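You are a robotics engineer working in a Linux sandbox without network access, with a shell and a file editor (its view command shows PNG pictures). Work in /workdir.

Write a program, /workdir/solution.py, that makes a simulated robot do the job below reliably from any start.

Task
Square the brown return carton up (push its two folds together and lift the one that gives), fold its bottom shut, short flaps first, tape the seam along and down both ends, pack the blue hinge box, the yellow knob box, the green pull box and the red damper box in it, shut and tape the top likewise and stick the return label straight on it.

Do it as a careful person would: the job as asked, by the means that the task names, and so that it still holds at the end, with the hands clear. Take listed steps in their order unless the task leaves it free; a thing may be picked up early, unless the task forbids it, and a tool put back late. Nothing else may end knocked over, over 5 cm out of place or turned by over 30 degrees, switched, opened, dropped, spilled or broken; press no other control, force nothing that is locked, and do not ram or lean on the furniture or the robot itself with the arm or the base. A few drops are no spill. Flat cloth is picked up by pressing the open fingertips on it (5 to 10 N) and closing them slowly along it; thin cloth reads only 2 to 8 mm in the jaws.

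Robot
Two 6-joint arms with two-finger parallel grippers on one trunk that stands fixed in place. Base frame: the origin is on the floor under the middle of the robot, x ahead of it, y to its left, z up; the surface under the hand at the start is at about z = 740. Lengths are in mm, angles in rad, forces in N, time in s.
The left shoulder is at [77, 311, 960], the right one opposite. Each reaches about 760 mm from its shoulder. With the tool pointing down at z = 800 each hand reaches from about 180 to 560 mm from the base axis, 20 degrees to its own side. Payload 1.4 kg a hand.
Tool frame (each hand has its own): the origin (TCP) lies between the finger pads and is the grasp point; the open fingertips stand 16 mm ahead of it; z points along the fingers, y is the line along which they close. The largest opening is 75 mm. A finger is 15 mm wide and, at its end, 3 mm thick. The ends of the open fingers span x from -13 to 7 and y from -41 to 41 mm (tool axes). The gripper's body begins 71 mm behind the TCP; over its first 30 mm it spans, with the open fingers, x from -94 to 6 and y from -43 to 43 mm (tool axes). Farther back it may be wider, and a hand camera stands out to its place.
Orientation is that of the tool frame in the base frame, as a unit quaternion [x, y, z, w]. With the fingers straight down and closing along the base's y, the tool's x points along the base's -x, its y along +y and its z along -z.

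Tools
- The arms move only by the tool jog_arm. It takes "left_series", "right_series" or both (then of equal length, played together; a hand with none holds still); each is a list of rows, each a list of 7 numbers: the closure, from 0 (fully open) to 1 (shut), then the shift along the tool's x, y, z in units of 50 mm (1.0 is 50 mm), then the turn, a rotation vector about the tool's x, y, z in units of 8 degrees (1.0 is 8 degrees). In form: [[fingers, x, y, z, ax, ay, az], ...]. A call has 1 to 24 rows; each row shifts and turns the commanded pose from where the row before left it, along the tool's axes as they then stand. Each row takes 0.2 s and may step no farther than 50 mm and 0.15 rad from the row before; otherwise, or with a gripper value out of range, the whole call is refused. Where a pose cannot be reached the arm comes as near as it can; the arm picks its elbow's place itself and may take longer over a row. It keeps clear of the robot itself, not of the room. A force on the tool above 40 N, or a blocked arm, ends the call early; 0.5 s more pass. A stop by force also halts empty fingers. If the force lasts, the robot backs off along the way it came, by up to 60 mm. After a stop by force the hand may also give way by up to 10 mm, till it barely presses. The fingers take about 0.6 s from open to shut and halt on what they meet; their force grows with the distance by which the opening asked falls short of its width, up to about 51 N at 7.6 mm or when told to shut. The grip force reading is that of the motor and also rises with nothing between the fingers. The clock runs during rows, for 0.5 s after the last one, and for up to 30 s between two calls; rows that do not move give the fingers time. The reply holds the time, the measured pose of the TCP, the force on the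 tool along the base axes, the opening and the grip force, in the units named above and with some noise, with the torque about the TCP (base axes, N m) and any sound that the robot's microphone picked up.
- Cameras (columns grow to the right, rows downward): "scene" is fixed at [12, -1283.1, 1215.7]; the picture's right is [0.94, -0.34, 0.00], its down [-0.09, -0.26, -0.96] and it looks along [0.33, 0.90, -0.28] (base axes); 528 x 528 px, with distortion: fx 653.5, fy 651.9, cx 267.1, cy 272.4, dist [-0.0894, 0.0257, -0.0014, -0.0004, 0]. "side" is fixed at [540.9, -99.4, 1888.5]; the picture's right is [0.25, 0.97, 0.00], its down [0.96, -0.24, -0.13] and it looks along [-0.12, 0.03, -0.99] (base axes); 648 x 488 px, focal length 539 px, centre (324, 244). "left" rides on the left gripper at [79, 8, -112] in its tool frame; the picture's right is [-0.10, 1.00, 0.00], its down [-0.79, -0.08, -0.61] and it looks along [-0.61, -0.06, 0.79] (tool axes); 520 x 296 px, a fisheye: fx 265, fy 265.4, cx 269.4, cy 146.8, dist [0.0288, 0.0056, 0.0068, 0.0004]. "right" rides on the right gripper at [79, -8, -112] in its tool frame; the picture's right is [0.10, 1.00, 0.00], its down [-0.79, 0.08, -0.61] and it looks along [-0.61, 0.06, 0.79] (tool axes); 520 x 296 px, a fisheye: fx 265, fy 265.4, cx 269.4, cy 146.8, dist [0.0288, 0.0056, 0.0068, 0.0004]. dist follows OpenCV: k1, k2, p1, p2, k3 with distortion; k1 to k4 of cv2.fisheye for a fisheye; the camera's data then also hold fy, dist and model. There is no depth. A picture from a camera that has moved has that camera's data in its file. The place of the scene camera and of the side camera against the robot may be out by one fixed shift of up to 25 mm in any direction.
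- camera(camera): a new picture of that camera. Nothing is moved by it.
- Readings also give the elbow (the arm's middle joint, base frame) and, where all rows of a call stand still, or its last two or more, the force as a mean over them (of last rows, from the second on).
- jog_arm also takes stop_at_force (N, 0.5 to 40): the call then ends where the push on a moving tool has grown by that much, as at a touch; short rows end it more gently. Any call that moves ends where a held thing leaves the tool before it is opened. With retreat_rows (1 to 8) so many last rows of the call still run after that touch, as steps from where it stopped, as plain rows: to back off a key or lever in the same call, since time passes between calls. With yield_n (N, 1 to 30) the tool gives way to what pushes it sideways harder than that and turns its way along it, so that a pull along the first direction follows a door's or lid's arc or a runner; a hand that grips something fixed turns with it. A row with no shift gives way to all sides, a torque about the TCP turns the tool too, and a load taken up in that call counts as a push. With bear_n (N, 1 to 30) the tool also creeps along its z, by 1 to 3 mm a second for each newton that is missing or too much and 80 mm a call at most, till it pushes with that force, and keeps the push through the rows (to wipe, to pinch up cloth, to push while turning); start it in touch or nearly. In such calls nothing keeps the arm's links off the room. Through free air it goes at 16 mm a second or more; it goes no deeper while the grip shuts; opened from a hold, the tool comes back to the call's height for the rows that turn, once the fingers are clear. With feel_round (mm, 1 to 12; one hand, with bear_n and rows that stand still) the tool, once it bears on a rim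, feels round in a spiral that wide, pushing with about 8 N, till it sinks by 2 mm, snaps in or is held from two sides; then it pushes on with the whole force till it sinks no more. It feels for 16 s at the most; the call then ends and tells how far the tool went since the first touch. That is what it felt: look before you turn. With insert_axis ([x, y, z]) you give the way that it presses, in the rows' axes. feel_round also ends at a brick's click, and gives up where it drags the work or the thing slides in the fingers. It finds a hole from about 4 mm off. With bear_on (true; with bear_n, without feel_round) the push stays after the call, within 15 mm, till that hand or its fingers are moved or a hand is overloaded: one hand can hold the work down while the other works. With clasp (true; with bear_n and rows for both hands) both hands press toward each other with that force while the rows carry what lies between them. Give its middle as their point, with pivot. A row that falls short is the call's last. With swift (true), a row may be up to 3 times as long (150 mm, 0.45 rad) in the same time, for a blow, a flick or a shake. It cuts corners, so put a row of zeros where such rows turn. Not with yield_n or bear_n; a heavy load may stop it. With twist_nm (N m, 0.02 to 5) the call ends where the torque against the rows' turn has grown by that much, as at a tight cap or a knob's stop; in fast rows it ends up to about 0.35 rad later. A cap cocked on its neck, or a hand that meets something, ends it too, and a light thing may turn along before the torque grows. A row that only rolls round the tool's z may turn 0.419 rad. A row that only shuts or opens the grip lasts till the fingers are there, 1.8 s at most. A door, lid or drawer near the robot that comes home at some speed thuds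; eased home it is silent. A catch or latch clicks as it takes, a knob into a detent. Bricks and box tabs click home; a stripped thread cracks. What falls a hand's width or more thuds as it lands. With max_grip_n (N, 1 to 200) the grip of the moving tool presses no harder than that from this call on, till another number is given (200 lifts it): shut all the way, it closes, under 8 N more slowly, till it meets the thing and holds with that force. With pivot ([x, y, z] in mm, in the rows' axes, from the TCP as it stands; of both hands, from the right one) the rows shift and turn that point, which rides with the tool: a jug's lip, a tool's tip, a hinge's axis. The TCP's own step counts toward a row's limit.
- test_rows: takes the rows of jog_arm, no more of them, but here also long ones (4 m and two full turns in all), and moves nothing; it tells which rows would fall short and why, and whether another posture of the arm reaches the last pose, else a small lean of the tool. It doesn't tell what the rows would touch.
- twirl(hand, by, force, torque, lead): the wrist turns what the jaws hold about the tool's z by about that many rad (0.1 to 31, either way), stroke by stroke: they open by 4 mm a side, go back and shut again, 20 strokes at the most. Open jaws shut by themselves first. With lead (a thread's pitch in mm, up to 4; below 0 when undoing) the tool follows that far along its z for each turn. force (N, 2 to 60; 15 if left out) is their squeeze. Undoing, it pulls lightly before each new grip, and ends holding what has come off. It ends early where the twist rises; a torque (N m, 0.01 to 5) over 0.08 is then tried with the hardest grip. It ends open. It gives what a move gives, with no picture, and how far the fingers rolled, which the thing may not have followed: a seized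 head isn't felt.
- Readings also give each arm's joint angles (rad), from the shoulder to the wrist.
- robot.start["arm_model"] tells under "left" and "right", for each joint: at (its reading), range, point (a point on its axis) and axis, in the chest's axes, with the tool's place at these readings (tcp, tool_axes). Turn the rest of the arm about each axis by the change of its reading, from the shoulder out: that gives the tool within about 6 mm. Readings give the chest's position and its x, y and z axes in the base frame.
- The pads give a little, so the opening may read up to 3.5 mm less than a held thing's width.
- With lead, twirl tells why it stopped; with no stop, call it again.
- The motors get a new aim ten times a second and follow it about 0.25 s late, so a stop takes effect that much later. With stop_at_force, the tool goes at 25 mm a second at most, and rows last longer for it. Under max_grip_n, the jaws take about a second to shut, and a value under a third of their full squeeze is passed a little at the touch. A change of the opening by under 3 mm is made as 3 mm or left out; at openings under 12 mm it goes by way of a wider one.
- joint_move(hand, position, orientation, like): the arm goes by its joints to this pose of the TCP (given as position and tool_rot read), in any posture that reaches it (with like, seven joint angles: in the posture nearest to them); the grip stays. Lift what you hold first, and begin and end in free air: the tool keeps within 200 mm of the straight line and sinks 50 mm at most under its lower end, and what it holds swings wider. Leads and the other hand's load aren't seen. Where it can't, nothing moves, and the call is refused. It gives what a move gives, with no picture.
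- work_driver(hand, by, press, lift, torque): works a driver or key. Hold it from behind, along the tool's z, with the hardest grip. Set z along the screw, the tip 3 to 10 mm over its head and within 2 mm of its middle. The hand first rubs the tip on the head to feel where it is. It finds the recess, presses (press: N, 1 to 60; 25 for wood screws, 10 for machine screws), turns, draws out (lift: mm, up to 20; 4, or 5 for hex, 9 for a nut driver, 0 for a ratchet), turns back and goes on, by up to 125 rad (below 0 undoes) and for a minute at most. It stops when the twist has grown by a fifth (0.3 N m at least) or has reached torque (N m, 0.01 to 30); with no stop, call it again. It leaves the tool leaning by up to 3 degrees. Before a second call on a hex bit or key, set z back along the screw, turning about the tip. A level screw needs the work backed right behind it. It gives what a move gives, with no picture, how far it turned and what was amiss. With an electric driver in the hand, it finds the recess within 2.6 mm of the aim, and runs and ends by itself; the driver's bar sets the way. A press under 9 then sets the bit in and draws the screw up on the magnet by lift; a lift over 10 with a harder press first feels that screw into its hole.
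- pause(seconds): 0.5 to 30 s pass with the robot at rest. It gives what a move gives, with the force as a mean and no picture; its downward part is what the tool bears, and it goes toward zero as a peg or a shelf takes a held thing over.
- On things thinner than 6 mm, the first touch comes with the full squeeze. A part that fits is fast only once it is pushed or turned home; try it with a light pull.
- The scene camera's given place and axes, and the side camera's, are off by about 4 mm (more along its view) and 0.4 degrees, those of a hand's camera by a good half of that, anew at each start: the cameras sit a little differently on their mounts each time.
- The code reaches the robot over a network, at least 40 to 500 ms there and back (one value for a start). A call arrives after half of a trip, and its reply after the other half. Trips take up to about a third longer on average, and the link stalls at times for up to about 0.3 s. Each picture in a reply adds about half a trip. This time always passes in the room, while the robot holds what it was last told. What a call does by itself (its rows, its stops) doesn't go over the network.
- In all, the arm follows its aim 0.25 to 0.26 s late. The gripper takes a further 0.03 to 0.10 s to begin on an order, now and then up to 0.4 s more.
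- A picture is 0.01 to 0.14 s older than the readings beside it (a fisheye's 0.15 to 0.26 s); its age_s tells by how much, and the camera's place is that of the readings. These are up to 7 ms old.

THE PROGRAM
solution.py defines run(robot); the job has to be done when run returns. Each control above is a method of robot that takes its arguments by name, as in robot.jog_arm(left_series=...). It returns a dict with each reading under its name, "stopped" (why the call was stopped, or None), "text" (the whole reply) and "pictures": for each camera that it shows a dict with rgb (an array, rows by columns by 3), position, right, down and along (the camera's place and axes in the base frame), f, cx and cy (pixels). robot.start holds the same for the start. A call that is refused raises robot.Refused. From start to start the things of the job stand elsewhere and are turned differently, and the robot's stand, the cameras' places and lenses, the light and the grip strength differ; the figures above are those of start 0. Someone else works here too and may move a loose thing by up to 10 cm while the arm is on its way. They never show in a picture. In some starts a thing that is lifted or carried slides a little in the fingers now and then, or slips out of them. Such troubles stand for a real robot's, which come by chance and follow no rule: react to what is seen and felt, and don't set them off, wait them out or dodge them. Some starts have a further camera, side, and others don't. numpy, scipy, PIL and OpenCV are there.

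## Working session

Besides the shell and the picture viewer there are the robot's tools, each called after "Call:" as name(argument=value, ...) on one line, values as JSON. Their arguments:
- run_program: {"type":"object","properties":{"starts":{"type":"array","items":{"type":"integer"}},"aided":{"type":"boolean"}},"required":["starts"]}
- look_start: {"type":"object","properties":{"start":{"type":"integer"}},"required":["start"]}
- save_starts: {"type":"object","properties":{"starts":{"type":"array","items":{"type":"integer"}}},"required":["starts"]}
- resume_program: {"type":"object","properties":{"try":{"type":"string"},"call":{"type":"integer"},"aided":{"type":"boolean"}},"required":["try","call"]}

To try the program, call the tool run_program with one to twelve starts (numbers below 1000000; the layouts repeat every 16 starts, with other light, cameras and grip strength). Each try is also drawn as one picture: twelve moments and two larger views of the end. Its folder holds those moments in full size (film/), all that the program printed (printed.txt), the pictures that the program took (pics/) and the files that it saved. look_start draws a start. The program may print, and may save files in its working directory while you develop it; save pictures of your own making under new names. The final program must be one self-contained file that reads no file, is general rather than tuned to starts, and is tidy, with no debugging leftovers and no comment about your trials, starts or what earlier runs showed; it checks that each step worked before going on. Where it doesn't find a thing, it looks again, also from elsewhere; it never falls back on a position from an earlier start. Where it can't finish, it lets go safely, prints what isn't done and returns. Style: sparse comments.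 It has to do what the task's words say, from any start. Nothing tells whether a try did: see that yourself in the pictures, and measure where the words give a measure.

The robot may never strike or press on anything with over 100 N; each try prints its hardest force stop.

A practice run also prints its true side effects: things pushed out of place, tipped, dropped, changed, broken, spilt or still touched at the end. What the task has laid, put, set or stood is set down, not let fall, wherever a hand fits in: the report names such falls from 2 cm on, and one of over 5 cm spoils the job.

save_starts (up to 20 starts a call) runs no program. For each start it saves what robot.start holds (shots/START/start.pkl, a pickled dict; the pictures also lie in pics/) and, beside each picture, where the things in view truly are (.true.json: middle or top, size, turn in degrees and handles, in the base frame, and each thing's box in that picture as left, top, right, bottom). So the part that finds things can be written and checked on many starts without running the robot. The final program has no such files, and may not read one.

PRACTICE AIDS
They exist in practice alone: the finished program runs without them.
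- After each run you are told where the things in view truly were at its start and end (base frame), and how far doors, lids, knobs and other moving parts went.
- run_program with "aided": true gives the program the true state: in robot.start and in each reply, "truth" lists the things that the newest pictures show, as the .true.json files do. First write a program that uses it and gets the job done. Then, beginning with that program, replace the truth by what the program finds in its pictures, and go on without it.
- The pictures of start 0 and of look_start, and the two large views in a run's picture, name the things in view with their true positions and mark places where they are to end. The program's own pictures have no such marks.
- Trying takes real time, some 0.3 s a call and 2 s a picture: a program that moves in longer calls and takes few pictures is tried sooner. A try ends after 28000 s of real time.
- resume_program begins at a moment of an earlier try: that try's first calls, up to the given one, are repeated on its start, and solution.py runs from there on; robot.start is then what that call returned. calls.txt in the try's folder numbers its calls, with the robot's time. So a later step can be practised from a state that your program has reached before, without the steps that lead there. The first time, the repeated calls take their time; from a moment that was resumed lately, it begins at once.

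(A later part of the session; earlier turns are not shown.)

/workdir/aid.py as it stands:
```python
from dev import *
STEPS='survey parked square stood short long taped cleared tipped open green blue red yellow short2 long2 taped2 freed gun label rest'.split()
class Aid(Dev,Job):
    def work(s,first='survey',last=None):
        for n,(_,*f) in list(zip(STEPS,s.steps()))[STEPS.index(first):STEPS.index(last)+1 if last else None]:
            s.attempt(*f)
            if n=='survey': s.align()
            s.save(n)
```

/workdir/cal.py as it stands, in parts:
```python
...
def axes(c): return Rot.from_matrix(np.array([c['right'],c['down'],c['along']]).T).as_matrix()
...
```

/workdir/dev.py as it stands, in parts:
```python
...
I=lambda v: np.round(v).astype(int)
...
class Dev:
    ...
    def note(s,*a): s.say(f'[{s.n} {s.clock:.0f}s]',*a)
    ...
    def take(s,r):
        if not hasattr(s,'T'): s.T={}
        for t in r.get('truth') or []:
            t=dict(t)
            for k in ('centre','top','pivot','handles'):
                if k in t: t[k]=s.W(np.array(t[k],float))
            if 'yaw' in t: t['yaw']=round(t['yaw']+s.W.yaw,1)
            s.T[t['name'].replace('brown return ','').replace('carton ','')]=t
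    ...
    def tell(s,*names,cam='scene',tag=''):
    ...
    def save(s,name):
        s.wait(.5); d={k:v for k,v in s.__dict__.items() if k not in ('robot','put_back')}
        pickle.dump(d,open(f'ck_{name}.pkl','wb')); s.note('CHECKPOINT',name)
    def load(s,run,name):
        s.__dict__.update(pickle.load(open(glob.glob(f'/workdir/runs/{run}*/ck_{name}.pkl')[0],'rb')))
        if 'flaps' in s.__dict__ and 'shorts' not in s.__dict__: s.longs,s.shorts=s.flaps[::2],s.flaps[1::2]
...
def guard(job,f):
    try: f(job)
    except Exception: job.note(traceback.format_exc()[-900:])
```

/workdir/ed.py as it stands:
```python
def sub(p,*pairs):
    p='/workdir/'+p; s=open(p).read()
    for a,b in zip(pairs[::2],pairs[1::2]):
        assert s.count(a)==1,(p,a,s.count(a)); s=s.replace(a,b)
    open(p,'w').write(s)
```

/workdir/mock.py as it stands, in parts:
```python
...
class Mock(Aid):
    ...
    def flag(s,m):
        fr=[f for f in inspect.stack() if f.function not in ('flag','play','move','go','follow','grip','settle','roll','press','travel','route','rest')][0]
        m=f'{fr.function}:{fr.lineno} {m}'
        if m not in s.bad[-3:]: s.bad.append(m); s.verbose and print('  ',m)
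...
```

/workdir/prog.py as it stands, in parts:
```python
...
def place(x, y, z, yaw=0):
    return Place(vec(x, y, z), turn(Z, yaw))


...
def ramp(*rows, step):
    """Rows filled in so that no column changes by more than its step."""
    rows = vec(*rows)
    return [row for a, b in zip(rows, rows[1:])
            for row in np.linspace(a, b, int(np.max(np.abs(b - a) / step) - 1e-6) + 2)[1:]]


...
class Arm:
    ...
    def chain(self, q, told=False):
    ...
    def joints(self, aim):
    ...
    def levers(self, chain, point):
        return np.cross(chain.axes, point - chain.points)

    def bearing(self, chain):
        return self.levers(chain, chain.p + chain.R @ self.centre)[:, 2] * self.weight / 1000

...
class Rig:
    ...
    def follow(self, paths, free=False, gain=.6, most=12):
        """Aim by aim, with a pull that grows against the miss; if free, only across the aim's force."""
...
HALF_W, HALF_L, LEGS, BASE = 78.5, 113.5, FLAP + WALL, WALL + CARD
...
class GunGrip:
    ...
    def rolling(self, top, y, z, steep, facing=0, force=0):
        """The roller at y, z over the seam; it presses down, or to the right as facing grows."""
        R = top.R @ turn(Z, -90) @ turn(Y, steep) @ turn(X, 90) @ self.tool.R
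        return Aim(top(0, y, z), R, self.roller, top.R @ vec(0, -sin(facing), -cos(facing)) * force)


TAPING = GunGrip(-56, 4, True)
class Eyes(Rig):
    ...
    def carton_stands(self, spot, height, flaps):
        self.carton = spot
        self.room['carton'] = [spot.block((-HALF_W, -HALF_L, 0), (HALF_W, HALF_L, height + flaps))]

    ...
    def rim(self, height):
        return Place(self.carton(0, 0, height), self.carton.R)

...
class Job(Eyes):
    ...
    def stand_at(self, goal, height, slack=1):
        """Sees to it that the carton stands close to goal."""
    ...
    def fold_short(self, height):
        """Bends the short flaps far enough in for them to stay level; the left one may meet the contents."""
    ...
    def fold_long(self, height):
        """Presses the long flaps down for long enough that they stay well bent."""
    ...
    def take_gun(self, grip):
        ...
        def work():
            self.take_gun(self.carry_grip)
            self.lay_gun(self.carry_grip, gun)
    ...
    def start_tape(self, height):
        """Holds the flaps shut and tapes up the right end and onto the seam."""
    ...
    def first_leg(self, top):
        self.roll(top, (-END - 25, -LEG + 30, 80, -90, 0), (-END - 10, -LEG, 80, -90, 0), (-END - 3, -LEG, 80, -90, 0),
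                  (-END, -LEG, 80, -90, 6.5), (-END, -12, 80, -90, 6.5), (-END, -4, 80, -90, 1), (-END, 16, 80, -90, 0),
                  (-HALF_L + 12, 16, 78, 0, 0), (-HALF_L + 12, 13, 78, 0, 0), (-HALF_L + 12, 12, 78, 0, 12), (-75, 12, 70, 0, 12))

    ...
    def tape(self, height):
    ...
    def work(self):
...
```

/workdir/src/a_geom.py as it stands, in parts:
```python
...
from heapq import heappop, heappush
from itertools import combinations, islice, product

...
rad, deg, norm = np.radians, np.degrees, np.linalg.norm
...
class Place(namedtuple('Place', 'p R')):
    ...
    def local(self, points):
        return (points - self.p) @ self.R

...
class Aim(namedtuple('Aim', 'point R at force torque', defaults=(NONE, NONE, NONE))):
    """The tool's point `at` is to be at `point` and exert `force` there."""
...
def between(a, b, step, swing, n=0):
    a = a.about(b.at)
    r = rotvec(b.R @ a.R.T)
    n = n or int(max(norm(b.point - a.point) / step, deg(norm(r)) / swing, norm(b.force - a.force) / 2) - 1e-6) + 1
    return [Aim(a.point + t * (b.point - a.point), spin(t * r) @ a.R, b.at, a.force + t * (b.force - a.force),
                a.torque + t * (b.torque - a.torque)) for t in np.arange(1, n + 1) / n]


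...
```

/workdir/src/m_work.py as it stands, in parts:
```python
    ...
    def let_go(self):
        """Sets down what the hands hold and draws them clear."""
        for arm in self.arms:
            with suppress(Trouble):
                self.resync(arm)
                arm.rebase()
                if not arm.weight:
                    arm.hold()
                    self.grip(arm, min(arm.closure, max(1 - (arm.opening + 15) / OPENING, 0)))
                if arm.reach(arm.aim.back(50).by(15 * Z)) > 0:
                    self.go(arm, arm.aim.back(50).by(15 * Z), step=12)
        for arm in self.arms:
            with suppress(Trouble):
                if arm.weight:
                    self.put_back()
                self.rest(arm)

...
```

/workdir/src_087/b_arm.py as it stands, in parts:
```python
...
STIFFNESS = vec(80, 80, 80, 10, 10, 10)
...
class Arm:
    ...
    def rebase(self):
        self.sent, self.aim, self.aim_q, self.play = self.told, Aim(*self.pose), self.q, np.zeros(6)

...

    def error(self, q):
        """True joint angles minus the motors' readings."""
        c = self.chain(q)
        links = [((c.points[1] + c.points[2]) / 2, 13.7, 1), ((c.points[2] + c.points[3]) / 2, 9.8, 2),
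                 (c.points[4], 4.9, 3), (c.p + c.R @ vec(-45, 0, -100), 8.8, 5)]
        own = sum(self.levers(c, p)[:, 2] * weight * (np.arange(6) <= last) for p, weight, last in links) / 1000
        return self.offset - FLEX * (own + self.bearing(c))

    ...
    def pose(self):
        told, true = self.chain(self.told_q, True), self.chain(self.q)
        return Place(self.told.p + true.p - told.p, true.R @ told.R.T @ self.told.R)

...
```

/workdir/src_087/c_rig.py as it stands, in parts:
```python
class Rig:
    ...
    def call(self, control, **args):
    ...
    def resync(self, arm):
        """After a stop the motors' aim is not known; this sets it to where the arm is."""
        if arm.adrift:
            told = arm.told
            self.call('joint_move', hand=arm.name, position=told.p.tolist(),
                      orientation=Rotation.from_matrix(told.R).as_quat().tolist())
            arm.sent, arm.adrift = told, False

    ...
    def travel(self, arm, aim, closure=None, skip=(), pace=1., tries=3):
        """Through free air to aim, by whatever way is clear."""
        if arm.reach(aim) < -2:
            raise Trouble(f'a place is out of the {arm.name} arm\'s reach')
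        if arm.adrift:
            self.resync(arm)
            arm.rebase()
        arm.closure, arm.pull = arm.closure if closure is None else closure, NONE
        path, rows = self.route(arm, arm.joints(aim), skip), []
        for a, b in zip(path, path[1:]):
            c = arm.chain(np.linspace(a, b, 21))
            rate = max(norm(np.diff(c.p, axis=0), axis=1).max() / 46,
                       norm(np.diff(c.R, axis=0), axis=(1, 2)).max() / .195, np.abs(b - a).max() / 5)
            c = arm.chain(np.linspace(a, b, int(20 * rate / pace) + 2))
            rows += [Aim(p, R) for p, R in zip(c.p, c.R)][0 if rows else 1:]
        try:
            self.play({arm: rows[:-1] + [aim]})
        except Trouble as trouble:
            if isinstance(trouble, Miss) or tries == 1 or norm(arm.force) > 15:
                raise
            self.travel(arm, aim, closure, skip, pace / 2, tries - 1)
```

```bash
cd /workdir; cat > t17.py <<'E'
from mock import *
class M(Mock):
    def play(s,paths,**o):
        n=max(map(len,paths.values()))
        for arm,p in paths.items():
            L=[]
            for a in p:
                q=arm.joints(a); c=arm.chain(q); t=arm.levers(c,a.point)@a.force/1000+c.axes@a.torque+arm.bearing(c)
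                L.append(norm(arm.chain(q+t/STIFFNESS).p-c.p))
            if max(L)>36 and n>2: s.flag(f'{arm.name} rows {n} lag {max(L):.0f}')
        super().play(paths,**o)
m=M(5); m.work('parked','rest')
E
timeout 500 python3 t17.py
```

```text
   square:1280 left rows 7 lag 49
   square:1286 left rows 8 lag 37
   fold_short:1409 left rows 28 lag 37
   crease_long:1446 right rows 5 lag 61
   fold_long:1468 left rows 14 lag 63
   fold_long:1471 left rows 15 lag 50
   fold_long:1471 right rows 15 lag 53
   raise_gun:1562 right rows 30 lag 55
   start_tape:1575 left rows 9 lag 54
   start_tape:1577 left rows 6 lag 120
   tape_seam:1596 left rows 11 lag 107
   end_tape:1622 left rows 7 lag 67
   cut_tape:1626 right rows 18 lag 38
   lay_gun:1505 right rows 28 lag 40
   crease_long:1446 right rows 5 lag 63
   fold_long:1468 left rows 14 lag 66
   fold_long:1471 left rows 15 lag 52
   fold_long:1471 right rows 15 lag 54
   raise_gun:1562 right rows 24 lag 55
   start_tape:1575 left rows 9 lag 56
   start_tape:1577 left rows 6 lag 125
   start_tape:1586 right rows 5 lag 55
   tape_seam:1596 left rows 11 lag 112
   end_tape:1622 left rows 7 lag 69
   cut_tape:1626 right rows 18 lag 37
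   lay_gun:1505 right rows 26 lag 39
   stick_label:1897 left rows 136 lag 50
```

```bash
cd /workdir && python3 - <<'E'
from ed import sub
sub('src/c_rig.py','''        if arm.adrift:
            self.resync(arm)
            arm.rebase()
''','''        if arm.adrift:
            arm.rebase()
            self.resync(arm)
''','''        try:
            self.play({arm: rows[:-1] + [aim]})
''','''        try:
            # A far-sagging arm counts as blocked in a long call, so it goes step by step.
            for sagging, part in groupby(rows[:-1] + [aim], lambda row: arm.sag(row) > 44):
                for some in [[row] for row in part] if sagging else [list(part)]:
                    self.play({arm: some})
''')
sub('src/a_geom.py','combinations, islice','combinations, groupby, islice')
sub('src/b_arm.py','''    def error(self, q):''','''    def sag(self, aim):
        chain = self.chain(self.joints(aim))
        return norm(self.bearing(chain) / STIFFNESS @ self.levers(chain, chain.p))

    def error(self, q):''')
sub('src/m_work.py','''                self.resync(arm)
                arm.rebase()
''','''                if arm.adrift:
                    arm.rebase()
                    self.resync(arm)
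''')
E
python3 mk.py
cat > solution.py <<'E'
import sys; sys.path.insert(0,'/workdir')
from aid import *
def main(b):
    b.load('088_start46','long2'); b.take(b.robot.start); r=b.right
    b.stand_at(b.tape_spot,BASE); rim=b.rim(BASE); b.take_gun(TAPING)
    def rel():
        x=b.call('camera',camera='right'); t=b.T['red tape gun']; b.note(I(r.pose.p),'gun in hand',I(r.pose.local(t['centre'])),t['tilt'],r.opening,x['right_gripper_force'])
    rel()
    goal=r.joints(TAPING.rolling(rim,-220,200-BASE,70)); q0=r.q
    for t in np.linspace(0,1,9)[1:]:
        c=r.chain(q0+t*(goal-q0))
        try: b.play({r:between(r.aim,Aim(c.p,c.R),32,5)})
        except Trouble as e: b.note(e); break
        rel()
    b.tell('red tape gun')
def run(robot): guard(Aid(robot),main)
E
```

```text
(no output)
```

Call:
resume_program(try="088_start46", call=1009, aided=true)

```text
start 46: the program ran to its end; ended at 2038 s after 23 calls; force stops 0; side effects: rc gun is still touched; picture: runs/092_start46/film.png
truly, at the start (base frame, mm): brown return carton middle [460.0, 101.0, 742.0], turned -102.0 degrees; blue hinge box middle [371.0, 365.0, 759.0], turned -2.0 degrees; brown return carton inside top [416.0, 110.0, 818.0], turned -102.0 degrees; yellow knob box middle [491.0, 294.0, 759.0], turned 118.0 degrees; green pull box middle [617.0, 329.0, 755.0], turned -30.0 degrees; red damper box middle [679.0, 219.0, 754.0], turned 100.0 degrees; return label middle [680.0, -436.0, 815.0], turned -89.0 degrees; brown return carton back bottom flap middle [342.0, -27.0, 751.0], turned to 0.0 degrees (shut 90.0, open 0.0); brown return carton right bottom flap middle [339.0, -62.0, 744.0], turned to -0.0 degrees (shut 90.0, open 0.0); brown return carton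 back wall middle [429.0, -45.0, 751.0], turned to 178.0 degrees (shut 90.0, open 0.0); brown return carton front bottom flap middle [373.0, 120.0, 742.0], turned to 0.0 degrees (shut 90.0, open 0.0); brown return carton left bottom flap middle [384.0, 153.0, 748.0], turned to 0.0 degrees (shut 90.0, open 0.0); brown return carton back top flap middle [516.0, -64.0, 751.0], turned to 0.0 degrees (shut 90.0, open 0.0); brown return carton left wall middle [467.0, 136.0, 748.0], turned to 2.0 degrees (shut 90.0, open 0.0); brown return carton front top flap middle [547.0, 83.0, 742.0], turned to 0.0 degrees (shut 90.0, open 0.0); brown return carton left top flap middle [550.0, 118.0, 748.0], turned to 0.0 degrees (shut 90.0, open 0.0)
truly, at the end (base frame, mm): brown return carton middle [533.0, -75.0, 792.0], turned -83.0 degrees; blue hinge box middle [483.0, -67.0, 765.0], turned -83.0 degrees; brown return carton inside top [457.0, -84.0, 748.0], turned -83.0 degrees; yellow knob box middle [483.0, -65.0, 803.0], turned -84.0 degrees; green pull box middle [423.0, -79.0, 762.0], turned -84.0 degrees; red damper box middle [422.0, -74.0, 791.0], turned -83.0 degrees; return label middle [680.0, -436.0, 815.0], turned -89.0 degrees; red tape gun middle [344.0, -416.0, 857.0], turned -80.0 degrees; brown return carton right wall middle [469.0, -195.0, 792.0], turned to 90.0 degrees (shut 90.0, open 0.0); brown return carton right top flap middle [465.0, -157.0, 837.0], turned to 93.4 degrees (shut 90.0, open 0.0); brown return carton back wall middle [380.0, -92.0, 792.0], turned to 90.0 degrees (shut 90.0, open 0.0); brown return carton back top flap middle [410.0, -89.0, 866.0], turned to 52.3 degrees (shut 90.0, open 0.0); brown return carton back bottom flap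 middle [418.0, -88.0, 742.0], turned to 90.0 degrees (shut 90.0, open 0.0); brown return carton front top flap middle [503.0, -78.0, 866.0], turned to 53.0 degrees (shut 90.0, open 0.0); brown return carton front bottom flap middle [495.0, -79.0, 742.0], turned to 90.0 degrees (shut 90.0, open 0.0); brown return carton left top flap middle [448.0, -10.0, 841.0], turned to 87.2 degrees (shut 90.0, open 0.0)
truly, parts that move: brown return carton back bottom flap turns from 90 (shut) to 0 (open) degrees: 0 at the start, -10.5 to 90.6 on the way, 90 at the end; brown return carton right bottom flap turns from 90 (shut) to 0 (open) degrees: -0 at the start, -0 to 153.8 on the way, 89.7 at the end; brown return carton back wall turns from 90 (shut) to 0 (open) degrees: 178 at the start, 46.2 to 178 on the way, 90 at the end; brown return carton front bottom flap turns from 90 (shut) to 0 (open) degrees: 0 at the start, -1 to 90.7 on the way, 90 at the end; brown return carton left bottom flap turns from 90 (shut) to 0 (open) degrees: 0 at the start, 0 to 154.5 on the way, 89.7 at the end; brown return carton back top flap turns from 90 (shut) to 0 (open) degrees: 0 at the start, -2.5 to 90.3 on the way, 52.3 at the end; brown return carton left wall turns from 90 (shut) to 0 (open) degrees: 2 at the start, 2 to 133.8 on the way, 90 at the end; brown return carton front top flap turns from 90 (shut) to 0 (open) degrees: 0 at the start, -7.1 to 90.3 on the way, 53 at the end
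```

```bash
cd /workdir && ./lg 092 - zz | sed 's/; the commanded.*//'; grep -h "held thing\|slid" runs/0[78]*/log.txt | grep -v MISS | cut -c1-90 | head -20
```

```text
== 092_start46
1009 off [1.5 3.5 1.9]
1021 found gun [340 -415 -79] err [3 0 0] q86
1024 found gun hover [341 -413 -79] err [4 2 0] q84
1028 gun r [314 -364 762] miss [0 2 0] [0 0 1] F [0 2 0] o 22
1032 Traceback (most recent call last):
KeyError: 'right_gripper_force'
[309 519s] stopped in row 4 (left hand): the held thing left the tool; the commanded pose 
prog.Trouble: stopped in row 4 (left hand): the held thing left the tool; the commanded po
[511 844s] stopped in row 3 (left hand): the held thing left the tool; the commanded pose 
[132 211s] stopped in row 8 (right hand): the held thing left the tool; the commanded pose
prog.Trouble: stopped in row 8 (right hand): the held thing left the tool; the commanded p
[320 572s] stopped in row 3 (left hand): the held thing left the tool; the commanded pose 
[856 1495s] stopped in row 4 (left hand): the held thing left the tool; the commanded pose
[299 551s] stopped in row 3 (left hand): the held thing left the tool; the commanded pose 
[379 742s] stopped in row 4 (left hand): the held thing left the tool; the commanded pose 
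[546 972s] stopped in row 14 (left hand): the held thing left the tool; the commanded pose
prog.Miss: stopped in row 14 (left hand): the held thing left the tool; the commanded pose
[617 1088s] stopped in row 4 (left hand): the held thing left the tool; the commanded pose
[1032 2041s] stopped in row 18 (right hand): the held thing left the tool; the commanded p
```

```bash
cd /workdir && sed -i "s/,x\['right_gripper_force'\])/)/" solution.py; grep -l "^\[546 972s\] stopped" runs/*/log.txt; grep -h -B4 -A3 "^\[546 972s\] stopped" runs/*/log.txt | cut -c1-160;  grep -h -B3 -A3 "^\[132 211s\] stopped" runs/*/log.txt | cut -c1-160; grep -h -B1 -A4 "MISS the gun slid" runs/088_start37/log.txt; grep -h "hub" runs/088*/log.txt | tr '\n' ' '
```

```text
runs/087_start41/log.txt
[508 931s] roller [ -14 -110  -25] (-75, 12, 70, 0, 12) [10.8  5.2  0. ] [0. 0. 0.]
[540 964s] roller [  0 129  -1] (130.5, 0, 15, 90, 0) [ 0.4 -0.4 -0.9] [0. 0. 0.]
[545 968s] roller [  0 129 -11] (130.5, -10, 0, 90, 0) [ 0.2  0.2 -0.7] [0. 0. 0.]
[545 968s] hold [ 0. 20.  0.] [ 70 -12 -71]
[546 972s] stopped in row 14 (left hand): the held thing left the tool; the commanded pose is now the measured one
[546 972s] ^^^^^^^^^^^^^^^^^^^^^^^^^^^^^^^^^^^^^^^^^^^^^^^^^^^^^^^^^^^^^
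  File "/workdir/prog.py", line 1128, in achieve
    work()
[126 200s] found gun [ 417 -287   -2] err [-2  0  0] q74
[129 205s] found gun hover [ 420 -289   -2] err [ 1 -2  0] q71
[131 209s] gun r [ 351 -302  762] miss [ 0 -1  0] [0 0 0] F [1 1 4] o 22
[132 211s] stopped in row 8 (right hand): the held thing left the tool; the commanded pose is now the measured one
[132 211s] 5, in guard
    try: f(job)
         ~^^^^^
[1010 1671s] hub 9877 0.7
[1017 1684s] MISS the gun slid in the fingers
[1031 1700s] found gun [ 290 -273  -79] err [-2  2  0] q86
[1034 1708s] found gun hover [ 292 -280  -80] err [ 1 -5  0] q81
[1038 1713s] gun r [ 268 -226  763] miss [-2 -2 -1] [0 0 0] F [ 0 -1  0] o 22
[1045 1724s] hub 9527 0.04
[375 700s] hub 10155 0.02 [1211 2019s] hub 9953 0.02 [356 661s] hub 8941 0.06 [1010 1671s] hub 9877 0.7 [1045 1724s] hub 9527 0.04 [376 701s] hub 10212 0.04 [1107 1829s] hub 9269 0.04 [397 740s] hub 10384 0.04 [374 759s] hub 10742 0.01 [1008 1868s] hub 12120 0.01 [355 760s] hub 11091 0.05 
```

Call:
resume_program(try="088_start46", call=1009, aided=true)

```text
start 46: the program ran to its end; ended at 2058 s after 40 calls; force stops 0; side effects: rc gun is still touched; picture: runs/093_start46/film.png
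truly, at the start (base frame, mm): brown return carton middle [460.0, 101.0, 742.0], turned -102.0 degrees; blue hinge box middle [371.0, 365.0, 759.0], turned -2.0 degrees; brown return carton inside top [416.0, 110.0, 818.0], turned -102.0 degrees; yellow knob box middle [491.0, 294.0, 759.0], turned 118.0 degrees; green pull box middle [617.0, 329.0, 755.0], turned -30.0 degrees; red damper box middle [679.0, 219.0, 754.0], turned 100.0 degrees; return label middle [680.0, -436.0, 815.0], turned -89.0 degrees; brown return carton back bottom flap middle [342.0, -27.0, 751.0], turned to 0.0 degrees (shut 90.0, open 0.0); brown return carton right bottom flap middle [339.0, -62.0, 744.0], turned to -0.0 degrees (shut 90.0, open 0.0); brown return carton back wall middle [429.0, -45.0, 751.0], turned to 178.0 degrees (shut 90.0, open 0.0); brown return carton front bottom flap middle [373.0, 120.0, 742.0], turned to 0.0 degrees (shut 90.0, open 0.0); brown return carton left bottom flap middle [384.0, 153.0, 748.0], turned to 0.0 degrees (shut 90.0, open 0.0); brown return carton back top flap middle [516.0, -64.0, 751.0], turned to 0.0 degrees (shut 90.0, open 0.0); brown return carton left wall middle [467.0, 136.0, 748.0], turned to 2.0 degrees (shut 90.0, open 0.0); brown return carton front top flap middle [547.0, 83.0, 742.0], turned to 0.0 degrees (shut 90.0, open 0.0); brown return carton left top flap middle [550.0, 118.0, 748.0], turned to 0.0 degrees (shut 90.0, open 0.0)
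truly, at the end (base frame, mm): brown return carton middle [533.0, -75.0, 792.0], turned -83.0 degrees; blue hinge box middle [483.0, -67.0, 765.0], turned -83.0 degrees; brown return carton inside top [457.0, -84.0, 748.0], turned -83.0 degrees; yellow knob box middle [483.0, -65.0, 803.0], turned -84.0 degrees; return label middle [680.0, -436.0, 815.0], turned -89.0 degrees; red tape gun middle [478.0, -304.0, 1096.0], turned -77.0 degrees; brown return carton right top flap middle [465.0, -157.0, 837.0], turned to 93.4 degrees (shut 90.0, open 0.0); brown return carton front top flap middle [503.0, -78.0, 866.0], turned to 53.0 degrees (shut 90.0, open 0.0); brown return carton back top flap middle [410.0, -89.0, 866.0], turned to 52.3 degrees (shut 90.0, open 0.0); brown return carton left top flap middle [448.0, -10.0, 841.0], turned to 87.2 degrees (shut 90.0, open 0.0); brown return carton back wall middle [380.0, -92.0, 792.0], turned to 90.0 degrees (shut 90.0, open 0.0); brown return carton right bottom flap middle [465.0, -157.0, 745.0], turned to 89.7 degrees (shut 90.0, open 0.0); brown return carton back bottom flap middle [418.0, -88.0, 742.0], turned to 90.0 degrees (shut 90.0, open 0.0)
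truly, parts that move: brown return carton back bottom flap turns from 90 (shut) to 0 (open) degrees: 0 at the start, 0 to 90 on the way, 90 at the end; brown return carton right bottom flap turns from 90 (shut) to 0 (open) degrees: -0 at the start, -0 to 89.7 on the way, 89.7 at the end; brown return carton back wall turns from 90 (shut) to 0 (open) degrees: 178 at the start, 90 to 178 on the way, 90 at the end; brown return carton front bottom flap turns from 90 (shut) to 0 (open) degrees: 0 at the start, 0 to 90 on the way, 90 at the end; brown return carton left bottom flap turns from 90 (shut) to 0 (open) degrees: 0 at the start, 0 to 0 on the way, 0 at the end; brown return carton back top flap turns from 90 (shut) to 0 (open) degrees: 0 at the start, 0 to 52.3 on the way, 52.3 at the end; brown return carton left wall turns from 90 (shut) to 0 (open) degrees: 2 at the start, 2 to 90 on the way, 90 at the end; brown return carton front top flap turns from 90 (shut) to 0 (open) degrees: 0 at the start, 0 to 53 on the way, 53 at the end
```

```bash
cd /workdir && ./lg 093 - zz | sed 's/; the commanded.*//'
```

```text
== 093_start46
1009 off [1.5 3.5 1.9]
1021 found gun [340 -415 -79] err [3 0 0] q87
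1024 found gun hover [341 -413 -79] err [4 2 0] q85
1028 gun r [313 -361 762] miss [0 0 0] [0 0 0] F [0 0 0] o 22
1032 [310 -362 850] gun in hand [56 -13 -11] 0 21.8
1034 [344 -362 864] gun in hand [58 -13 -12] 11 21.8
1036 [378 -357 886] gun in hand [57 -13 -14] 23 21.8
1038 [410 -349 915] gun in hand [59 -15 -14] 34 21.8
1040 [436 -337 952] gun in hand [59 -15 -15] 46 21.8
1042 [458 -320 993] gun in hand [59 -17 -16] 57 21.8
1044 [472 -303 1039] gun in hand [58 -18 -16] 69 21.8
1046 [477 -284 1090] gun in hand [57 -18 -17] 81 21.8
1048 [473 -265 1144] gun in hand [56 -19 -17] 92 21.8
1049 carton [520 -74 792] yaw -83 tilt 90 | bb 90 bt 52 fb 90 ft 53 lb 90 lt 87 lw 90 rb 90 rt 93 rw 90 | red tape gun [465 -303 1096] -76.9 92
```

```bash
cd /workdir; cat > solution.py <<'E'
import sys; sys.path.insert(0,'/workdir')
from aid import *
class B(Aid):
    def roll(s,top,*rows,hold=None):
        for i,row in enumerate(ramp(*rows,step=(9,7,3,30,2.5))):
            s.follow({s.right:[TAPING.rolling(top,*row)]},free=True); r=s.right
            s.keep=i in (5,14,17,20,23); s.call('camera',camera='scene' if s.keep else 'right'); s.keep=False
            g=s.T['red tape gun']; c=s.T['carton']
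            s.note(I(row),'roller',I(top.local(r.pose(TAPING.roller))),'pull',I(r.pull),'F',I(r.force),'gun',I(r.pose.local(g['centre'])),'carton',I(c['centre']),round(c['yaw']),c['tilt'])
def main(b):
    b.load('088_start41','long'); b.take(b.robot.start)
    top=b.start_tape(LEGS); b.first_leg(top); b.tell('red tape gun')
def run(robot): guard(B(robot),main)
E
```

```text
(no output)
```

Call:
resume_program(try="088_start41", call=372, aided=true)

```text
start 41: the program ran to its end; ended at 792 s after 108 calls; force stops 0; side effects: return carton back bottom is still touched; return carton front bottom is still touched; rc gun is still touched; picture: runs/094_start41/film.png
truly, at the start (base frame, mm): brown return carton middle [465.0, 133.0, 742.0], turned -2.0 degrees; blue hinge box middle [600.0, 519.0, 759.0], turned -106.0 degrees; brown return carton inside top [464.0, 88.0, 818.0], turned -2.0 degrees; yellow knob box middle [451.0, 505.0, 759.0], turned 176.0 degrees; green pull box middle [532.0, 364.0, 755.0], turned -153.0 degrees; red damper box middle [316.0, 469.0, 754.0], turned -67.0 degrees; return label middle [445.0, -322.0, 815.0], turned -108.0 degrees; label feeder middle [470.0, -330.0, 777.0], turned -108.0 degrees; brown return carton left top flap middle [433.0, 219.0, 748.0], turned to 0.0 degrees (shut 90.0, open 0.0); brown return carton front top flap middle [468.0, 222.0, 742.0], turned to 0.0 degrees (shut 90.0, open 0.0); brown return carton left wall middle [430.0, 134.0, 748.0], turned to 2.0 degrees (shut 90.0, open 0.0); red tape gun middle [539.0, -117.0, 769.0], turned 12.0 degrees; brown return carton left bottom flap middle [428.0, 49.0, 748.0], turned to 0.0 degrees (shut 90.0, open 0.0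); brown return carton front bottom flap middle [463.0, 44.0, 742.0], turned to 0.0 degrees (shut 90.0, open 0.0)
truly, at the end (base frame, mm): brown return carton middle [380.0, -80.0, 866.0], turned -83.0 degrees; blue hinge box middle [600.0, 519.0, 759.0], turned -106.0 degrees; brown return carton inside top [456.0, -70.0, 911.0], turned -83.0 degrees; yellow knob box middle [451.0, 505.0, 759.0], turned 176.0 degrees; green pull box middle [532.0, 364.0, 755.0], turned -153.0 degrees; red damper box middle [316.0, 469.0, 754.0], turned -67.0 degrees; return label middle [445.0, -322.0, 815.0], turned -108.0 degrees; brown return carton front bottom flap middle [417.0, -75.0, 917.0], turned to 90.5 degrees (shut 90.0, open 0.0); brown return carton back bottom flap middle [494.0, -66.0, 917.0], turned to 90.6 degrees (shut 90.0, open 0.0); brown return carton left bottom flap middle [446.0, 2.0, 911.0], turned to 93.8 degrees (shut 90.0, open 0.0); red tape gun middle [463.0, -147.0, 1081.0], turned -81.0 degrees; brown return carton back wall middle [532.0, -61.0, 866.0], turned to 90.7 degrees (shut 90.0, open 0.0); brown return carton left wall middle [442.0, 40.0, 866.0], turned to 89.3 degrees (shut 90.0, open 0.0); brown return carton front top flap middle [379.0, -80.0, 778.0], turned to -0.4 degrees (shut 90.0, open 0.0); brown return carton left top flap middle [442.0, 40.0, 782.0], turned to 0.0 degrees (shut 90.0, open 0.0); brown return carton back top flap middle [530.0, -62.0, 778.0], turned to 2.6 degrees (shut 90.0, open 0.0)
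truly, parts that move: brown return carton left top flap turns from 90 (shut) to 0 (open) degrees: 0 at the start, 0 to 0 on the way, 0 at the end; brown return carton front top flap turns from 90 (shut) to 0 (open) degrees: 0 at the start, -1.9 to 5.5 on the way, -0.4 at the end; brown return carton left wall turns from 90 (shut) to 0 (open) degrees: 2 at the start, 2 to 132.6 on the way, 89.3 at the end; brown return carton left bottom flap turns from 90 (shut) to 0 (open) degrees: 0 at the start, 0 to 153.8 on the way, 93.8 at the end; brown return carton front bottom flap turns from 90 (shut) to 0 (open) degrees: 0 at the start, -1.3 to 90.8 on the way, 90.5 at the end; brown return carton back wall turns from 90 (shut) to 0 (open) degrees: 178 at the start, 47.4 to 178 on the way, 90.7 at the end; brown return carton back top flap turns from 90 (shut) to 0 (open) degrees: 0 at the start, -3 to 2.6 on the way, 2.6 at the end; brown return carton back bottom flap turns from 90 (shut) to 0 (open) degrees: 0 at the start, -9.7 to 90.8 on the way, 90.6 at the end
```

```bash
cd /workdir && ./lg 094 - zz | sed 's/; the commanded.*//'; python3 - <<'E'
import glob,pickle,cv2,numpy as np,os
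fs=sorted(glob.glob('/workdir/runs/094*/shot_*'))[1:]
ims=[cv2.resize(pickle.load(open(f,'rb'))['rgb'][170:450,230:528,::-1],None,fx=1.3,fy=1.3) for f in fs]
os.path.exists('/workdir/v/a.png') and os.remove('/workdir/v/a.png')
cv2.imwrite('/workdir/v/a.png',np.vstack([np.hstack(ims[:3]),np.hstack(ims[3:6])]))
E
```

```text
== 094_start41
372 off [4.2 -5. 1.2]
384 found gun [309 -378 -90] err [0 0 0] q88
387 found gun hover [310 -383 -90] err [0 -5 0] q80
391 gun r [293 -328 762] miss [-1 0 0] [0 0 0] F [0 1 0] o 22
405 hub 11469 0.05
408 flattened l [437 -54 912] miss [11 -5 9] [-2 -2 0] F [-1 2 18] o 37
409 carton [375 -77 866] yaw -82 tilt 90 | bb 91 bt 2 fb 90 lb 94 lw 89 rb 93 rw 90 | red tape gun [478 -284 1103] -75.5 92
413 [-148 -34 80 -90 0] roller [6 -144 -24] pull [0 0 -1] F [1 0 -3] gun [49 -18 -12] carton [375 -77 866] -82 90
415 [-144 -40 80 -90 0] roller [2 -143 -37] pull [1 0 -1] F [0 0 -3] gun [49 -19 -13] carton [375 -77 866] -82 90
417 [-142 -46 80 -90 0] roller [1 -141 -44] pull [1 0 -1] F [1 0 -3] gun [48 -18 -13] carton [375 -77 866] -82 90
419 [-138 -52 80 -90 0] roller [1 -137 -51] pull [1 0 -2] F [0 0 -4] gun [49 -18 -12] carton [375 -77 866] -82 90
421 [-136 -58 80 -90 0] roller [1 -135 -58] pull [1 0 -1] F [-1 0 -3] gun [49 -19 -12] carton [375 -77 866] -82 90
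423 [-128 -58 80 -90 0] roller [0 -128 -58] pull [1 0 -1] F [-2 0 -5] gun [49 -19 -13] carton [375 -77 866] -82 90
425 [-128 -58 80 -90 2] roller [0 -122 -58] pull [1 0 -1] F [-1 -4 -4] gun [50 -20 -13] carton [375 -77 866] -82 90
427 [-126 -58 80 -90 4] roller [0 -120 -58] pull [1 0 -1] F [-2 -4 -4] gun [49 -21 -12] carton [375 -77 866] -82 90
428 heard: rip
429 [-126 -58 80 -90 6] roller [0 -117 -58] pull [1 0 -1] F [-2 -6 -4] gun [50 -22 -12] carton [375 -77 866] -82 90
431 [-126 -51 80 -90 6] roller [-2 -117 -56] pull [0 0 -1] F [1 -6 -6] gun [50 -22 -12] carton [375 -77 866] -82 90
433 [-126 -45 80 -90 6] roller [-2 -117 -48] pull [0 0 0] F [1 -4 -7] gun [50 -22 -13] carton [375 -77 866] -82 90
434 heard: rip
435 [-126 -38 80 -90 6] roller [-1 -117 -41] pull [-1 0 0] F [1 -5 -6] gun [49 -22 -12] carton [375 -77 866] -82 90
437 [-126 -32 80 -90 6] roller [-1 -117 -33] pull [-1 0 0] F [1 -6 -5] gun [50 -21 -12] carton [375 -77 866] -82 90
438 heard: rip
439 [-126 -25 80 -90 6] roller [0 -117 -26] pull [-1 0 0] F [0 -6 -7] gun [49 -22 -13] carton [375 -77 866] -82 90
441 [-126 -19 80 -90 6] roller [-1 -117 -19] pull [0 0 0] F [1 -6 -6] gun [50 -21 -12] carton [375 -77 866] -82 90
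443 [-126 -12 80 -90 6] roller [1 -117 -10] pull [0 0 0] F [0 -6 -4] gun [50 -22 -12] carton [375 -77 866] -82 90
445 [-126 -9 80 -90 5] roller [7 -101 5] pull [1 0 -1] F [-1 -1 -2] gun [49 -14 -12] carton [375 -77 866] -82 90
447 [-126 -7 80 -90 3] roller [6 -89 5] pull [1 0 -2] F [0 0 -4] gun [48 -17 -12] carton [375 -77 866] -82 90
449 [-126 -4 80 -90 1] roller [6 -107 4] pull [1 0 -3] F [0 0 -4] gun [48 -16 -13] carton [375 -77 866] -82 90
450 heard: rip
451 [-126 3 80 -90 1] roller [-3 -117 -3] pull [1 0 -2] F [-1 -1 -5] gun [48 -18 -13] carton [375 -77 866] -82 90
453 [-126 9 80 -90 0] roller [-6 -118 -2] pull [0 0 -1] F [0 0 -6] gun [48 -17 -13] carton [375 -77 866] -82 90
455 [-126 16 80 -90 0] roller [-2 -121 11] pull [0 0 -1] F [-1 -1 -5] gun [48 -17 -12] carton [375 -77 866] -82 90
457 [-118 16 79 -60 0] roller [-3 -119 12] pull [0 0 -1] F [-1 -2 -5] gun [48 -19 -12] carton [375 -77 866] -82 90
459 [-110 16 79 -30 0] roller [-2 -109 15] pull [1 0 -1] F [-2 -2 -6] gun [49 -19 -12] carton [375 -77 866] -82 90
461 [-102 16 78 0 0] roller [0 -100 16] pull [1 0 -1] F [-1 -1 -5] gun [49 -19 -13] carton [375 -77 866] -82 90
463 [-102 13 78 0 0] roller [2 -101 17] pull [1 0 -1] F [0 0 -4] gun [48 -19 -13] carton [375 -77 866] -82 90
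465 [-102 13 78 0 2] roller [-2 -103 8] pull [1 0 0] F [0 0 -4] gun [48 -19 -13] carton [375 -77 866] -82 90
467 [-102 13 78 0 5] roller [-5 -104 3] pull [1 0 0] F [1 0 0] gun [48 -19 -13] carton [376 -77 866] -82 90
469 [-102 12 78 0 7] roller [-6 -104 2] pull [2 0 0] F [0 0 2] gun [48 -19 -12] carton [376 -77 866] -82 90
471 [-102 12 78 0 10] roller [-6 -104 2] pull [3 0 0] F [0 0 4] gun [47 -20 -12] carton [376 -77 866] -82 90
473 [-102 12 78 0 12] roller [-6 -104 1] pull [3 0 0] F [0 -1 6] gun [47 -20 -13] carton [376 -77 866] -82 90
475 [-93 12 75 0 12] roller [-4 -102 2] pull [3 1 0] F [-1 -2 3] gun [47 -21 -13] carton [376 -77 866] -82 90
476 heard: rip
477 [-84 12 73 0 12] roller [-3 -82 2] pull [4 1 0] F [-1 -2 4] gun [48 -20 -13] carton [376 -77 866] -82 90
479 [-75 12 70 0 12] roller [-1 -74 2] pull [4 1 0] F [0 -2 2] gun [47 -21 -13] carton [376 -77 866] -82 90
480 carton [376 -77 866] yaw -82 tilt 90 | bb 91 bt 3 fb 90 lb 94 lw 89 rb 94 rw 89 | red tape gun [459 -143 1081] -80.5 90
```

View /workdir/v/a.png

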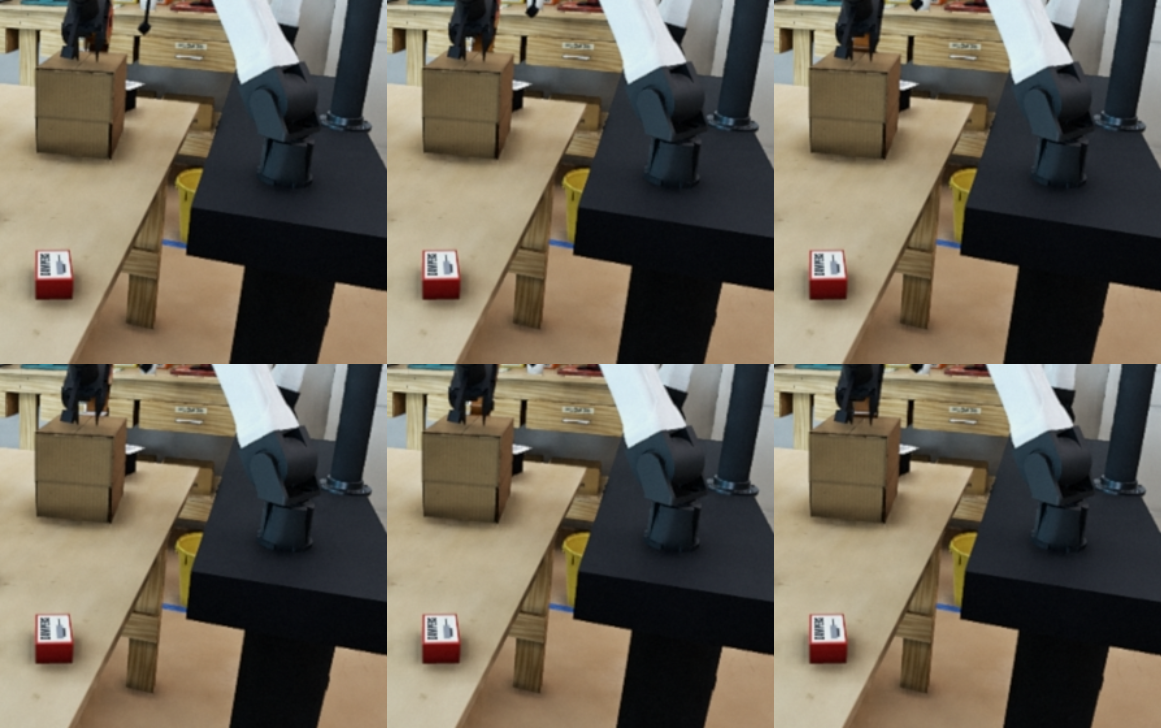

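```bash
cd /workdir && for d in runs/087* runs/088*; do echo -n "${d:5} "; grep -h "gun hover\|roller.*(-75" $d/log.txt | grep -B1 roller | sed 's/.*err \(\[[^]]*\]\).*/h\1/; s/.*roller \(\[[^]]*\]\).*/r\1/' | tr -s ' ' | tr '\n' ' '; echo; done; grep -h "found.*hover" runs/088*/log.txt | grep -v "gun" | sed 's/.*found \([a-z]*\) hover.*err \(\[[^]]*\]\).*/\1\2/' | tr -s ' ' | tr '\n' ' '
```

```text
087_start35 h[0 0 0] r[ -1 -75 7] h[ 0 -1 0] r[ -5 -80 5] 
087_start37 
087_start41 h[0 0 0] r[ -14 -110 -25] 
087_start44 h[1 1 0] r[ 0 -78 8] h[0 3 0] r[ -4 -78 5] 
088_start32 
088_start33 h[ 0 -1 -1] r[ -3 -77 8] h[0 0 1] r[ -1 -75 5] 
088_start37 h[ 1 -5 0] r[ -1 -73 4] -- h[ 1 -5 0] r[ -4 -73 2] 
088_start38 h[0 1 0] r[ -1 -76 6] h[1 2 0] r[ 0 -75 7] 
088_start41 h[ 1 -3 0] r[ -25 -115 -31] 
088_start42 h[1 1 0] r[ 0 -75 7] h[0 0 0] r[ -2 -74 5] 
088_start46 h[4 1 0] r[ 0 -75 7] 
088_start47 
red[2 0 0] green[86 26 1] green[-3 -2 0] carton[0 2 0] carton[ 2 -3 0] red[3 0 0] yellow[ 0 1 -1] green[ 1 -1 0] blue[2 0 0] red[1 0 0] yellow[1 1 0] feeder[-1 -3 -1] feeder[-1 -3 -1] carton[ 1 -7 0] green[ 1 -3 0] blue[ 1 1 -1] red[-1 1 0] yellow[1 0 0] feeder[0 1 0] carton[ 2 -5 0] red[2 1 0] blue[0 4 0] green[-1 3 1] blue[2 0 0] red[0 2 0] yellow[1 0 0] feeder[2 1 0] carton[ 1 -2 0] carton[ 0 -1 -1] green[-1 -1 -1] blue[ 0 -1 0] red[0 1 0] yellow[0 0 0] feeder[-1 -1 0] carton[3 0 0] green[0 2 0] green[0 0 0] blue[1 1 0] red[2 1 0] yellow[1 0 0] carton[ 1 -10 0] carton[ 1 -16 0] 
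```

```bash
cd /workdir && ./lg 088_start32 square long | head -9 | cut -c1-120; for d in runs/088*; do grep -h " off " $d/log.txt | sed 's/.*off //' | python3 -c "
import sys,re
print(*[[round(float(x)) for x in re.findall(r'-?[\d.]+',l)] for l in sys.stdin][:11])"; done; cat > t18.py <<'E'
from mock import *
class M(Mock):
    verbose=0
    def stand_at(s,*a): pass
for lay in (0,15):
  m=M(lay); m.work('parked','stood'); spot=m.tape_spot; print(I(spot.p),spot.yaw); state=pickle.dumps({k:v for k,v in m.__dict__.items() if k not in('robot','put_back')})
  for h in (LEGS,BASE):
    for off in [(12,0,0),(12,-15,-4),(12,-15,4),(18,0,0),(-25,0,0),(0,30,0),(0,-30,0),(0,0,7),(0,0,-7)]:
        m.__dict__.update(pickle.loads(state)); m.bad=[]; m.carton_stands(place(*spot(*off[:2],0),spot.yaw+off[2]),h,FLAP)
        try: m.fold_short(h); m.fold_long(h); m.tape(h)
        except Trouble as e: m.bad.append(str(e)[:40])
        if m.bad: print(lay,h,off,[re.sub(r' \[.*?\]','',x) for x in m.bad][:4])
E
timeout 560 python3 t18.py
```

```text
== 088_start32
336 pinched r [383 -13 914] miss [-2 -2 -7] [-1 1 0] F [0 0 -2] o 3
339 right hand out of reach, approached as far as the arm can: row 1 (row 1: the arm can't take that pose from this post
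361 shell [456 -80 3 -1 3 3 2 2] err [1 0 0 -1 2 3 2 1] q74
362 CHECKPOINT stood
362 off [11.5 4.5 -1.9]
367 short l [446 3 861] miss [6 -2 0] [-1 -1 0] F [-2 -5 5] o 0
367 short r [454 -161 858] miss [6 1 3] [1 -1 0] F [1 6 4] o 0
368 carton [379 -82 866] yaw -87 tilt 90 | bb 2 lb 154 lw 90 rb 154 rw 90
[12, 4, -2] [13, 5, -3] [13, 5, -2] [12, 5, -3] [12, 5, -2]
[1, 2, 0] [5, 3, 0] [5, -4, 2] [11, 2, 0] [12, 2, 0] [15, 2, 0] [15, 3, 0] [-8, 120, 3] [3, -4, 2] [4, -5, 2] [8, 1, 4]
[1, 4, 0] [0, 5, 0] [4, -1, 1] [4, 2, 0] [2, 1, 0] [7, 2, -1] [8, 2, -1] [-14, 118, 2] [0, -2, 0] [1, -2, 0] [6, -1, 2]
[2, 2, 0] [3, 2, 0] [2, 0, 0] [6, -5, -2] [4, -3, -2] [6, -4, -2] [5, -5, -2] [-17, 113, 0] [-1, 0, 1] [0, -1, 1] [-4, 3, 3]
[4, 3, 0] [5, 3, 0] [4, -5, 1]
[4, 0, 0] [5, 0, 0] [9, -4, 1] [2, 0, 0] [1, 1, 0] [6, 1, 0] [6, 2, 0] [-15, 118, 3] [1, -1, 1] [2, -2, 1] [3, 0, 2]
[0, 2, 0] [1, 2, 0] [0, -5, 1] [2, -8, -2] [1, -6, -2] [2, -7, -1] [0, -5, -2] [-22, 112, 1] [-1, -1, -1] [-2, -2, -1] [2, 4, 2]
[-6, 3, 0] [-5, 2, 1] [-7, -2, 2] [-6, -2, 2] [-2, -2, 4] [2, 2, 0] [0, 4, 0]
[445 -85 740] 5.0
0 177 (12, 0, 0) ["a place is out of the left arm's reach"]
0 177 (12, -15, -4) ["a place is out of the left arm's reach"]
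0 177 (12, -15, 4) ['crease_long:1463 l/reach -2']
0 177 (18, 0, 0) ["a place is out of the left arm's reach"]
0 177 (0, 30, 0) ['cut_tape:1633 r/reach -9', 'lay_gun:1512 r/reach -5']
0 177 (0, -30, 0) ["a place is out of the left arm's reach"]
0 177 (0, 0, -7) ["a place is out of the left arm's reach"]
[445 -85 740] 5.0
15 177 (12, 0, 0) ["a place is out of the left arm's reach"]
15 177 (12, -15, -4) ["a place is out of the left arm's reach"]
15 177 (12, -15, 4) ['crease_long:1463 l/reach -9', 'fold_long:1478 l/reach -9']
15 177 (18, 0, 0) ["a place is out of the left arm's reach"]
15 177 (0, 30, 0) ['cut_tape:1633 r/reach -9', 'lay_gun:1512 r/reach -6']
15 177 (0, -30, 0) ["a place is out of the left arm's reach"]
15 177 (0, 0, -7) ["a place is out of the left arm's reach"]
15 104.5 (0, 0, -7) ['tape_seam:1605 r/reach -9']
```

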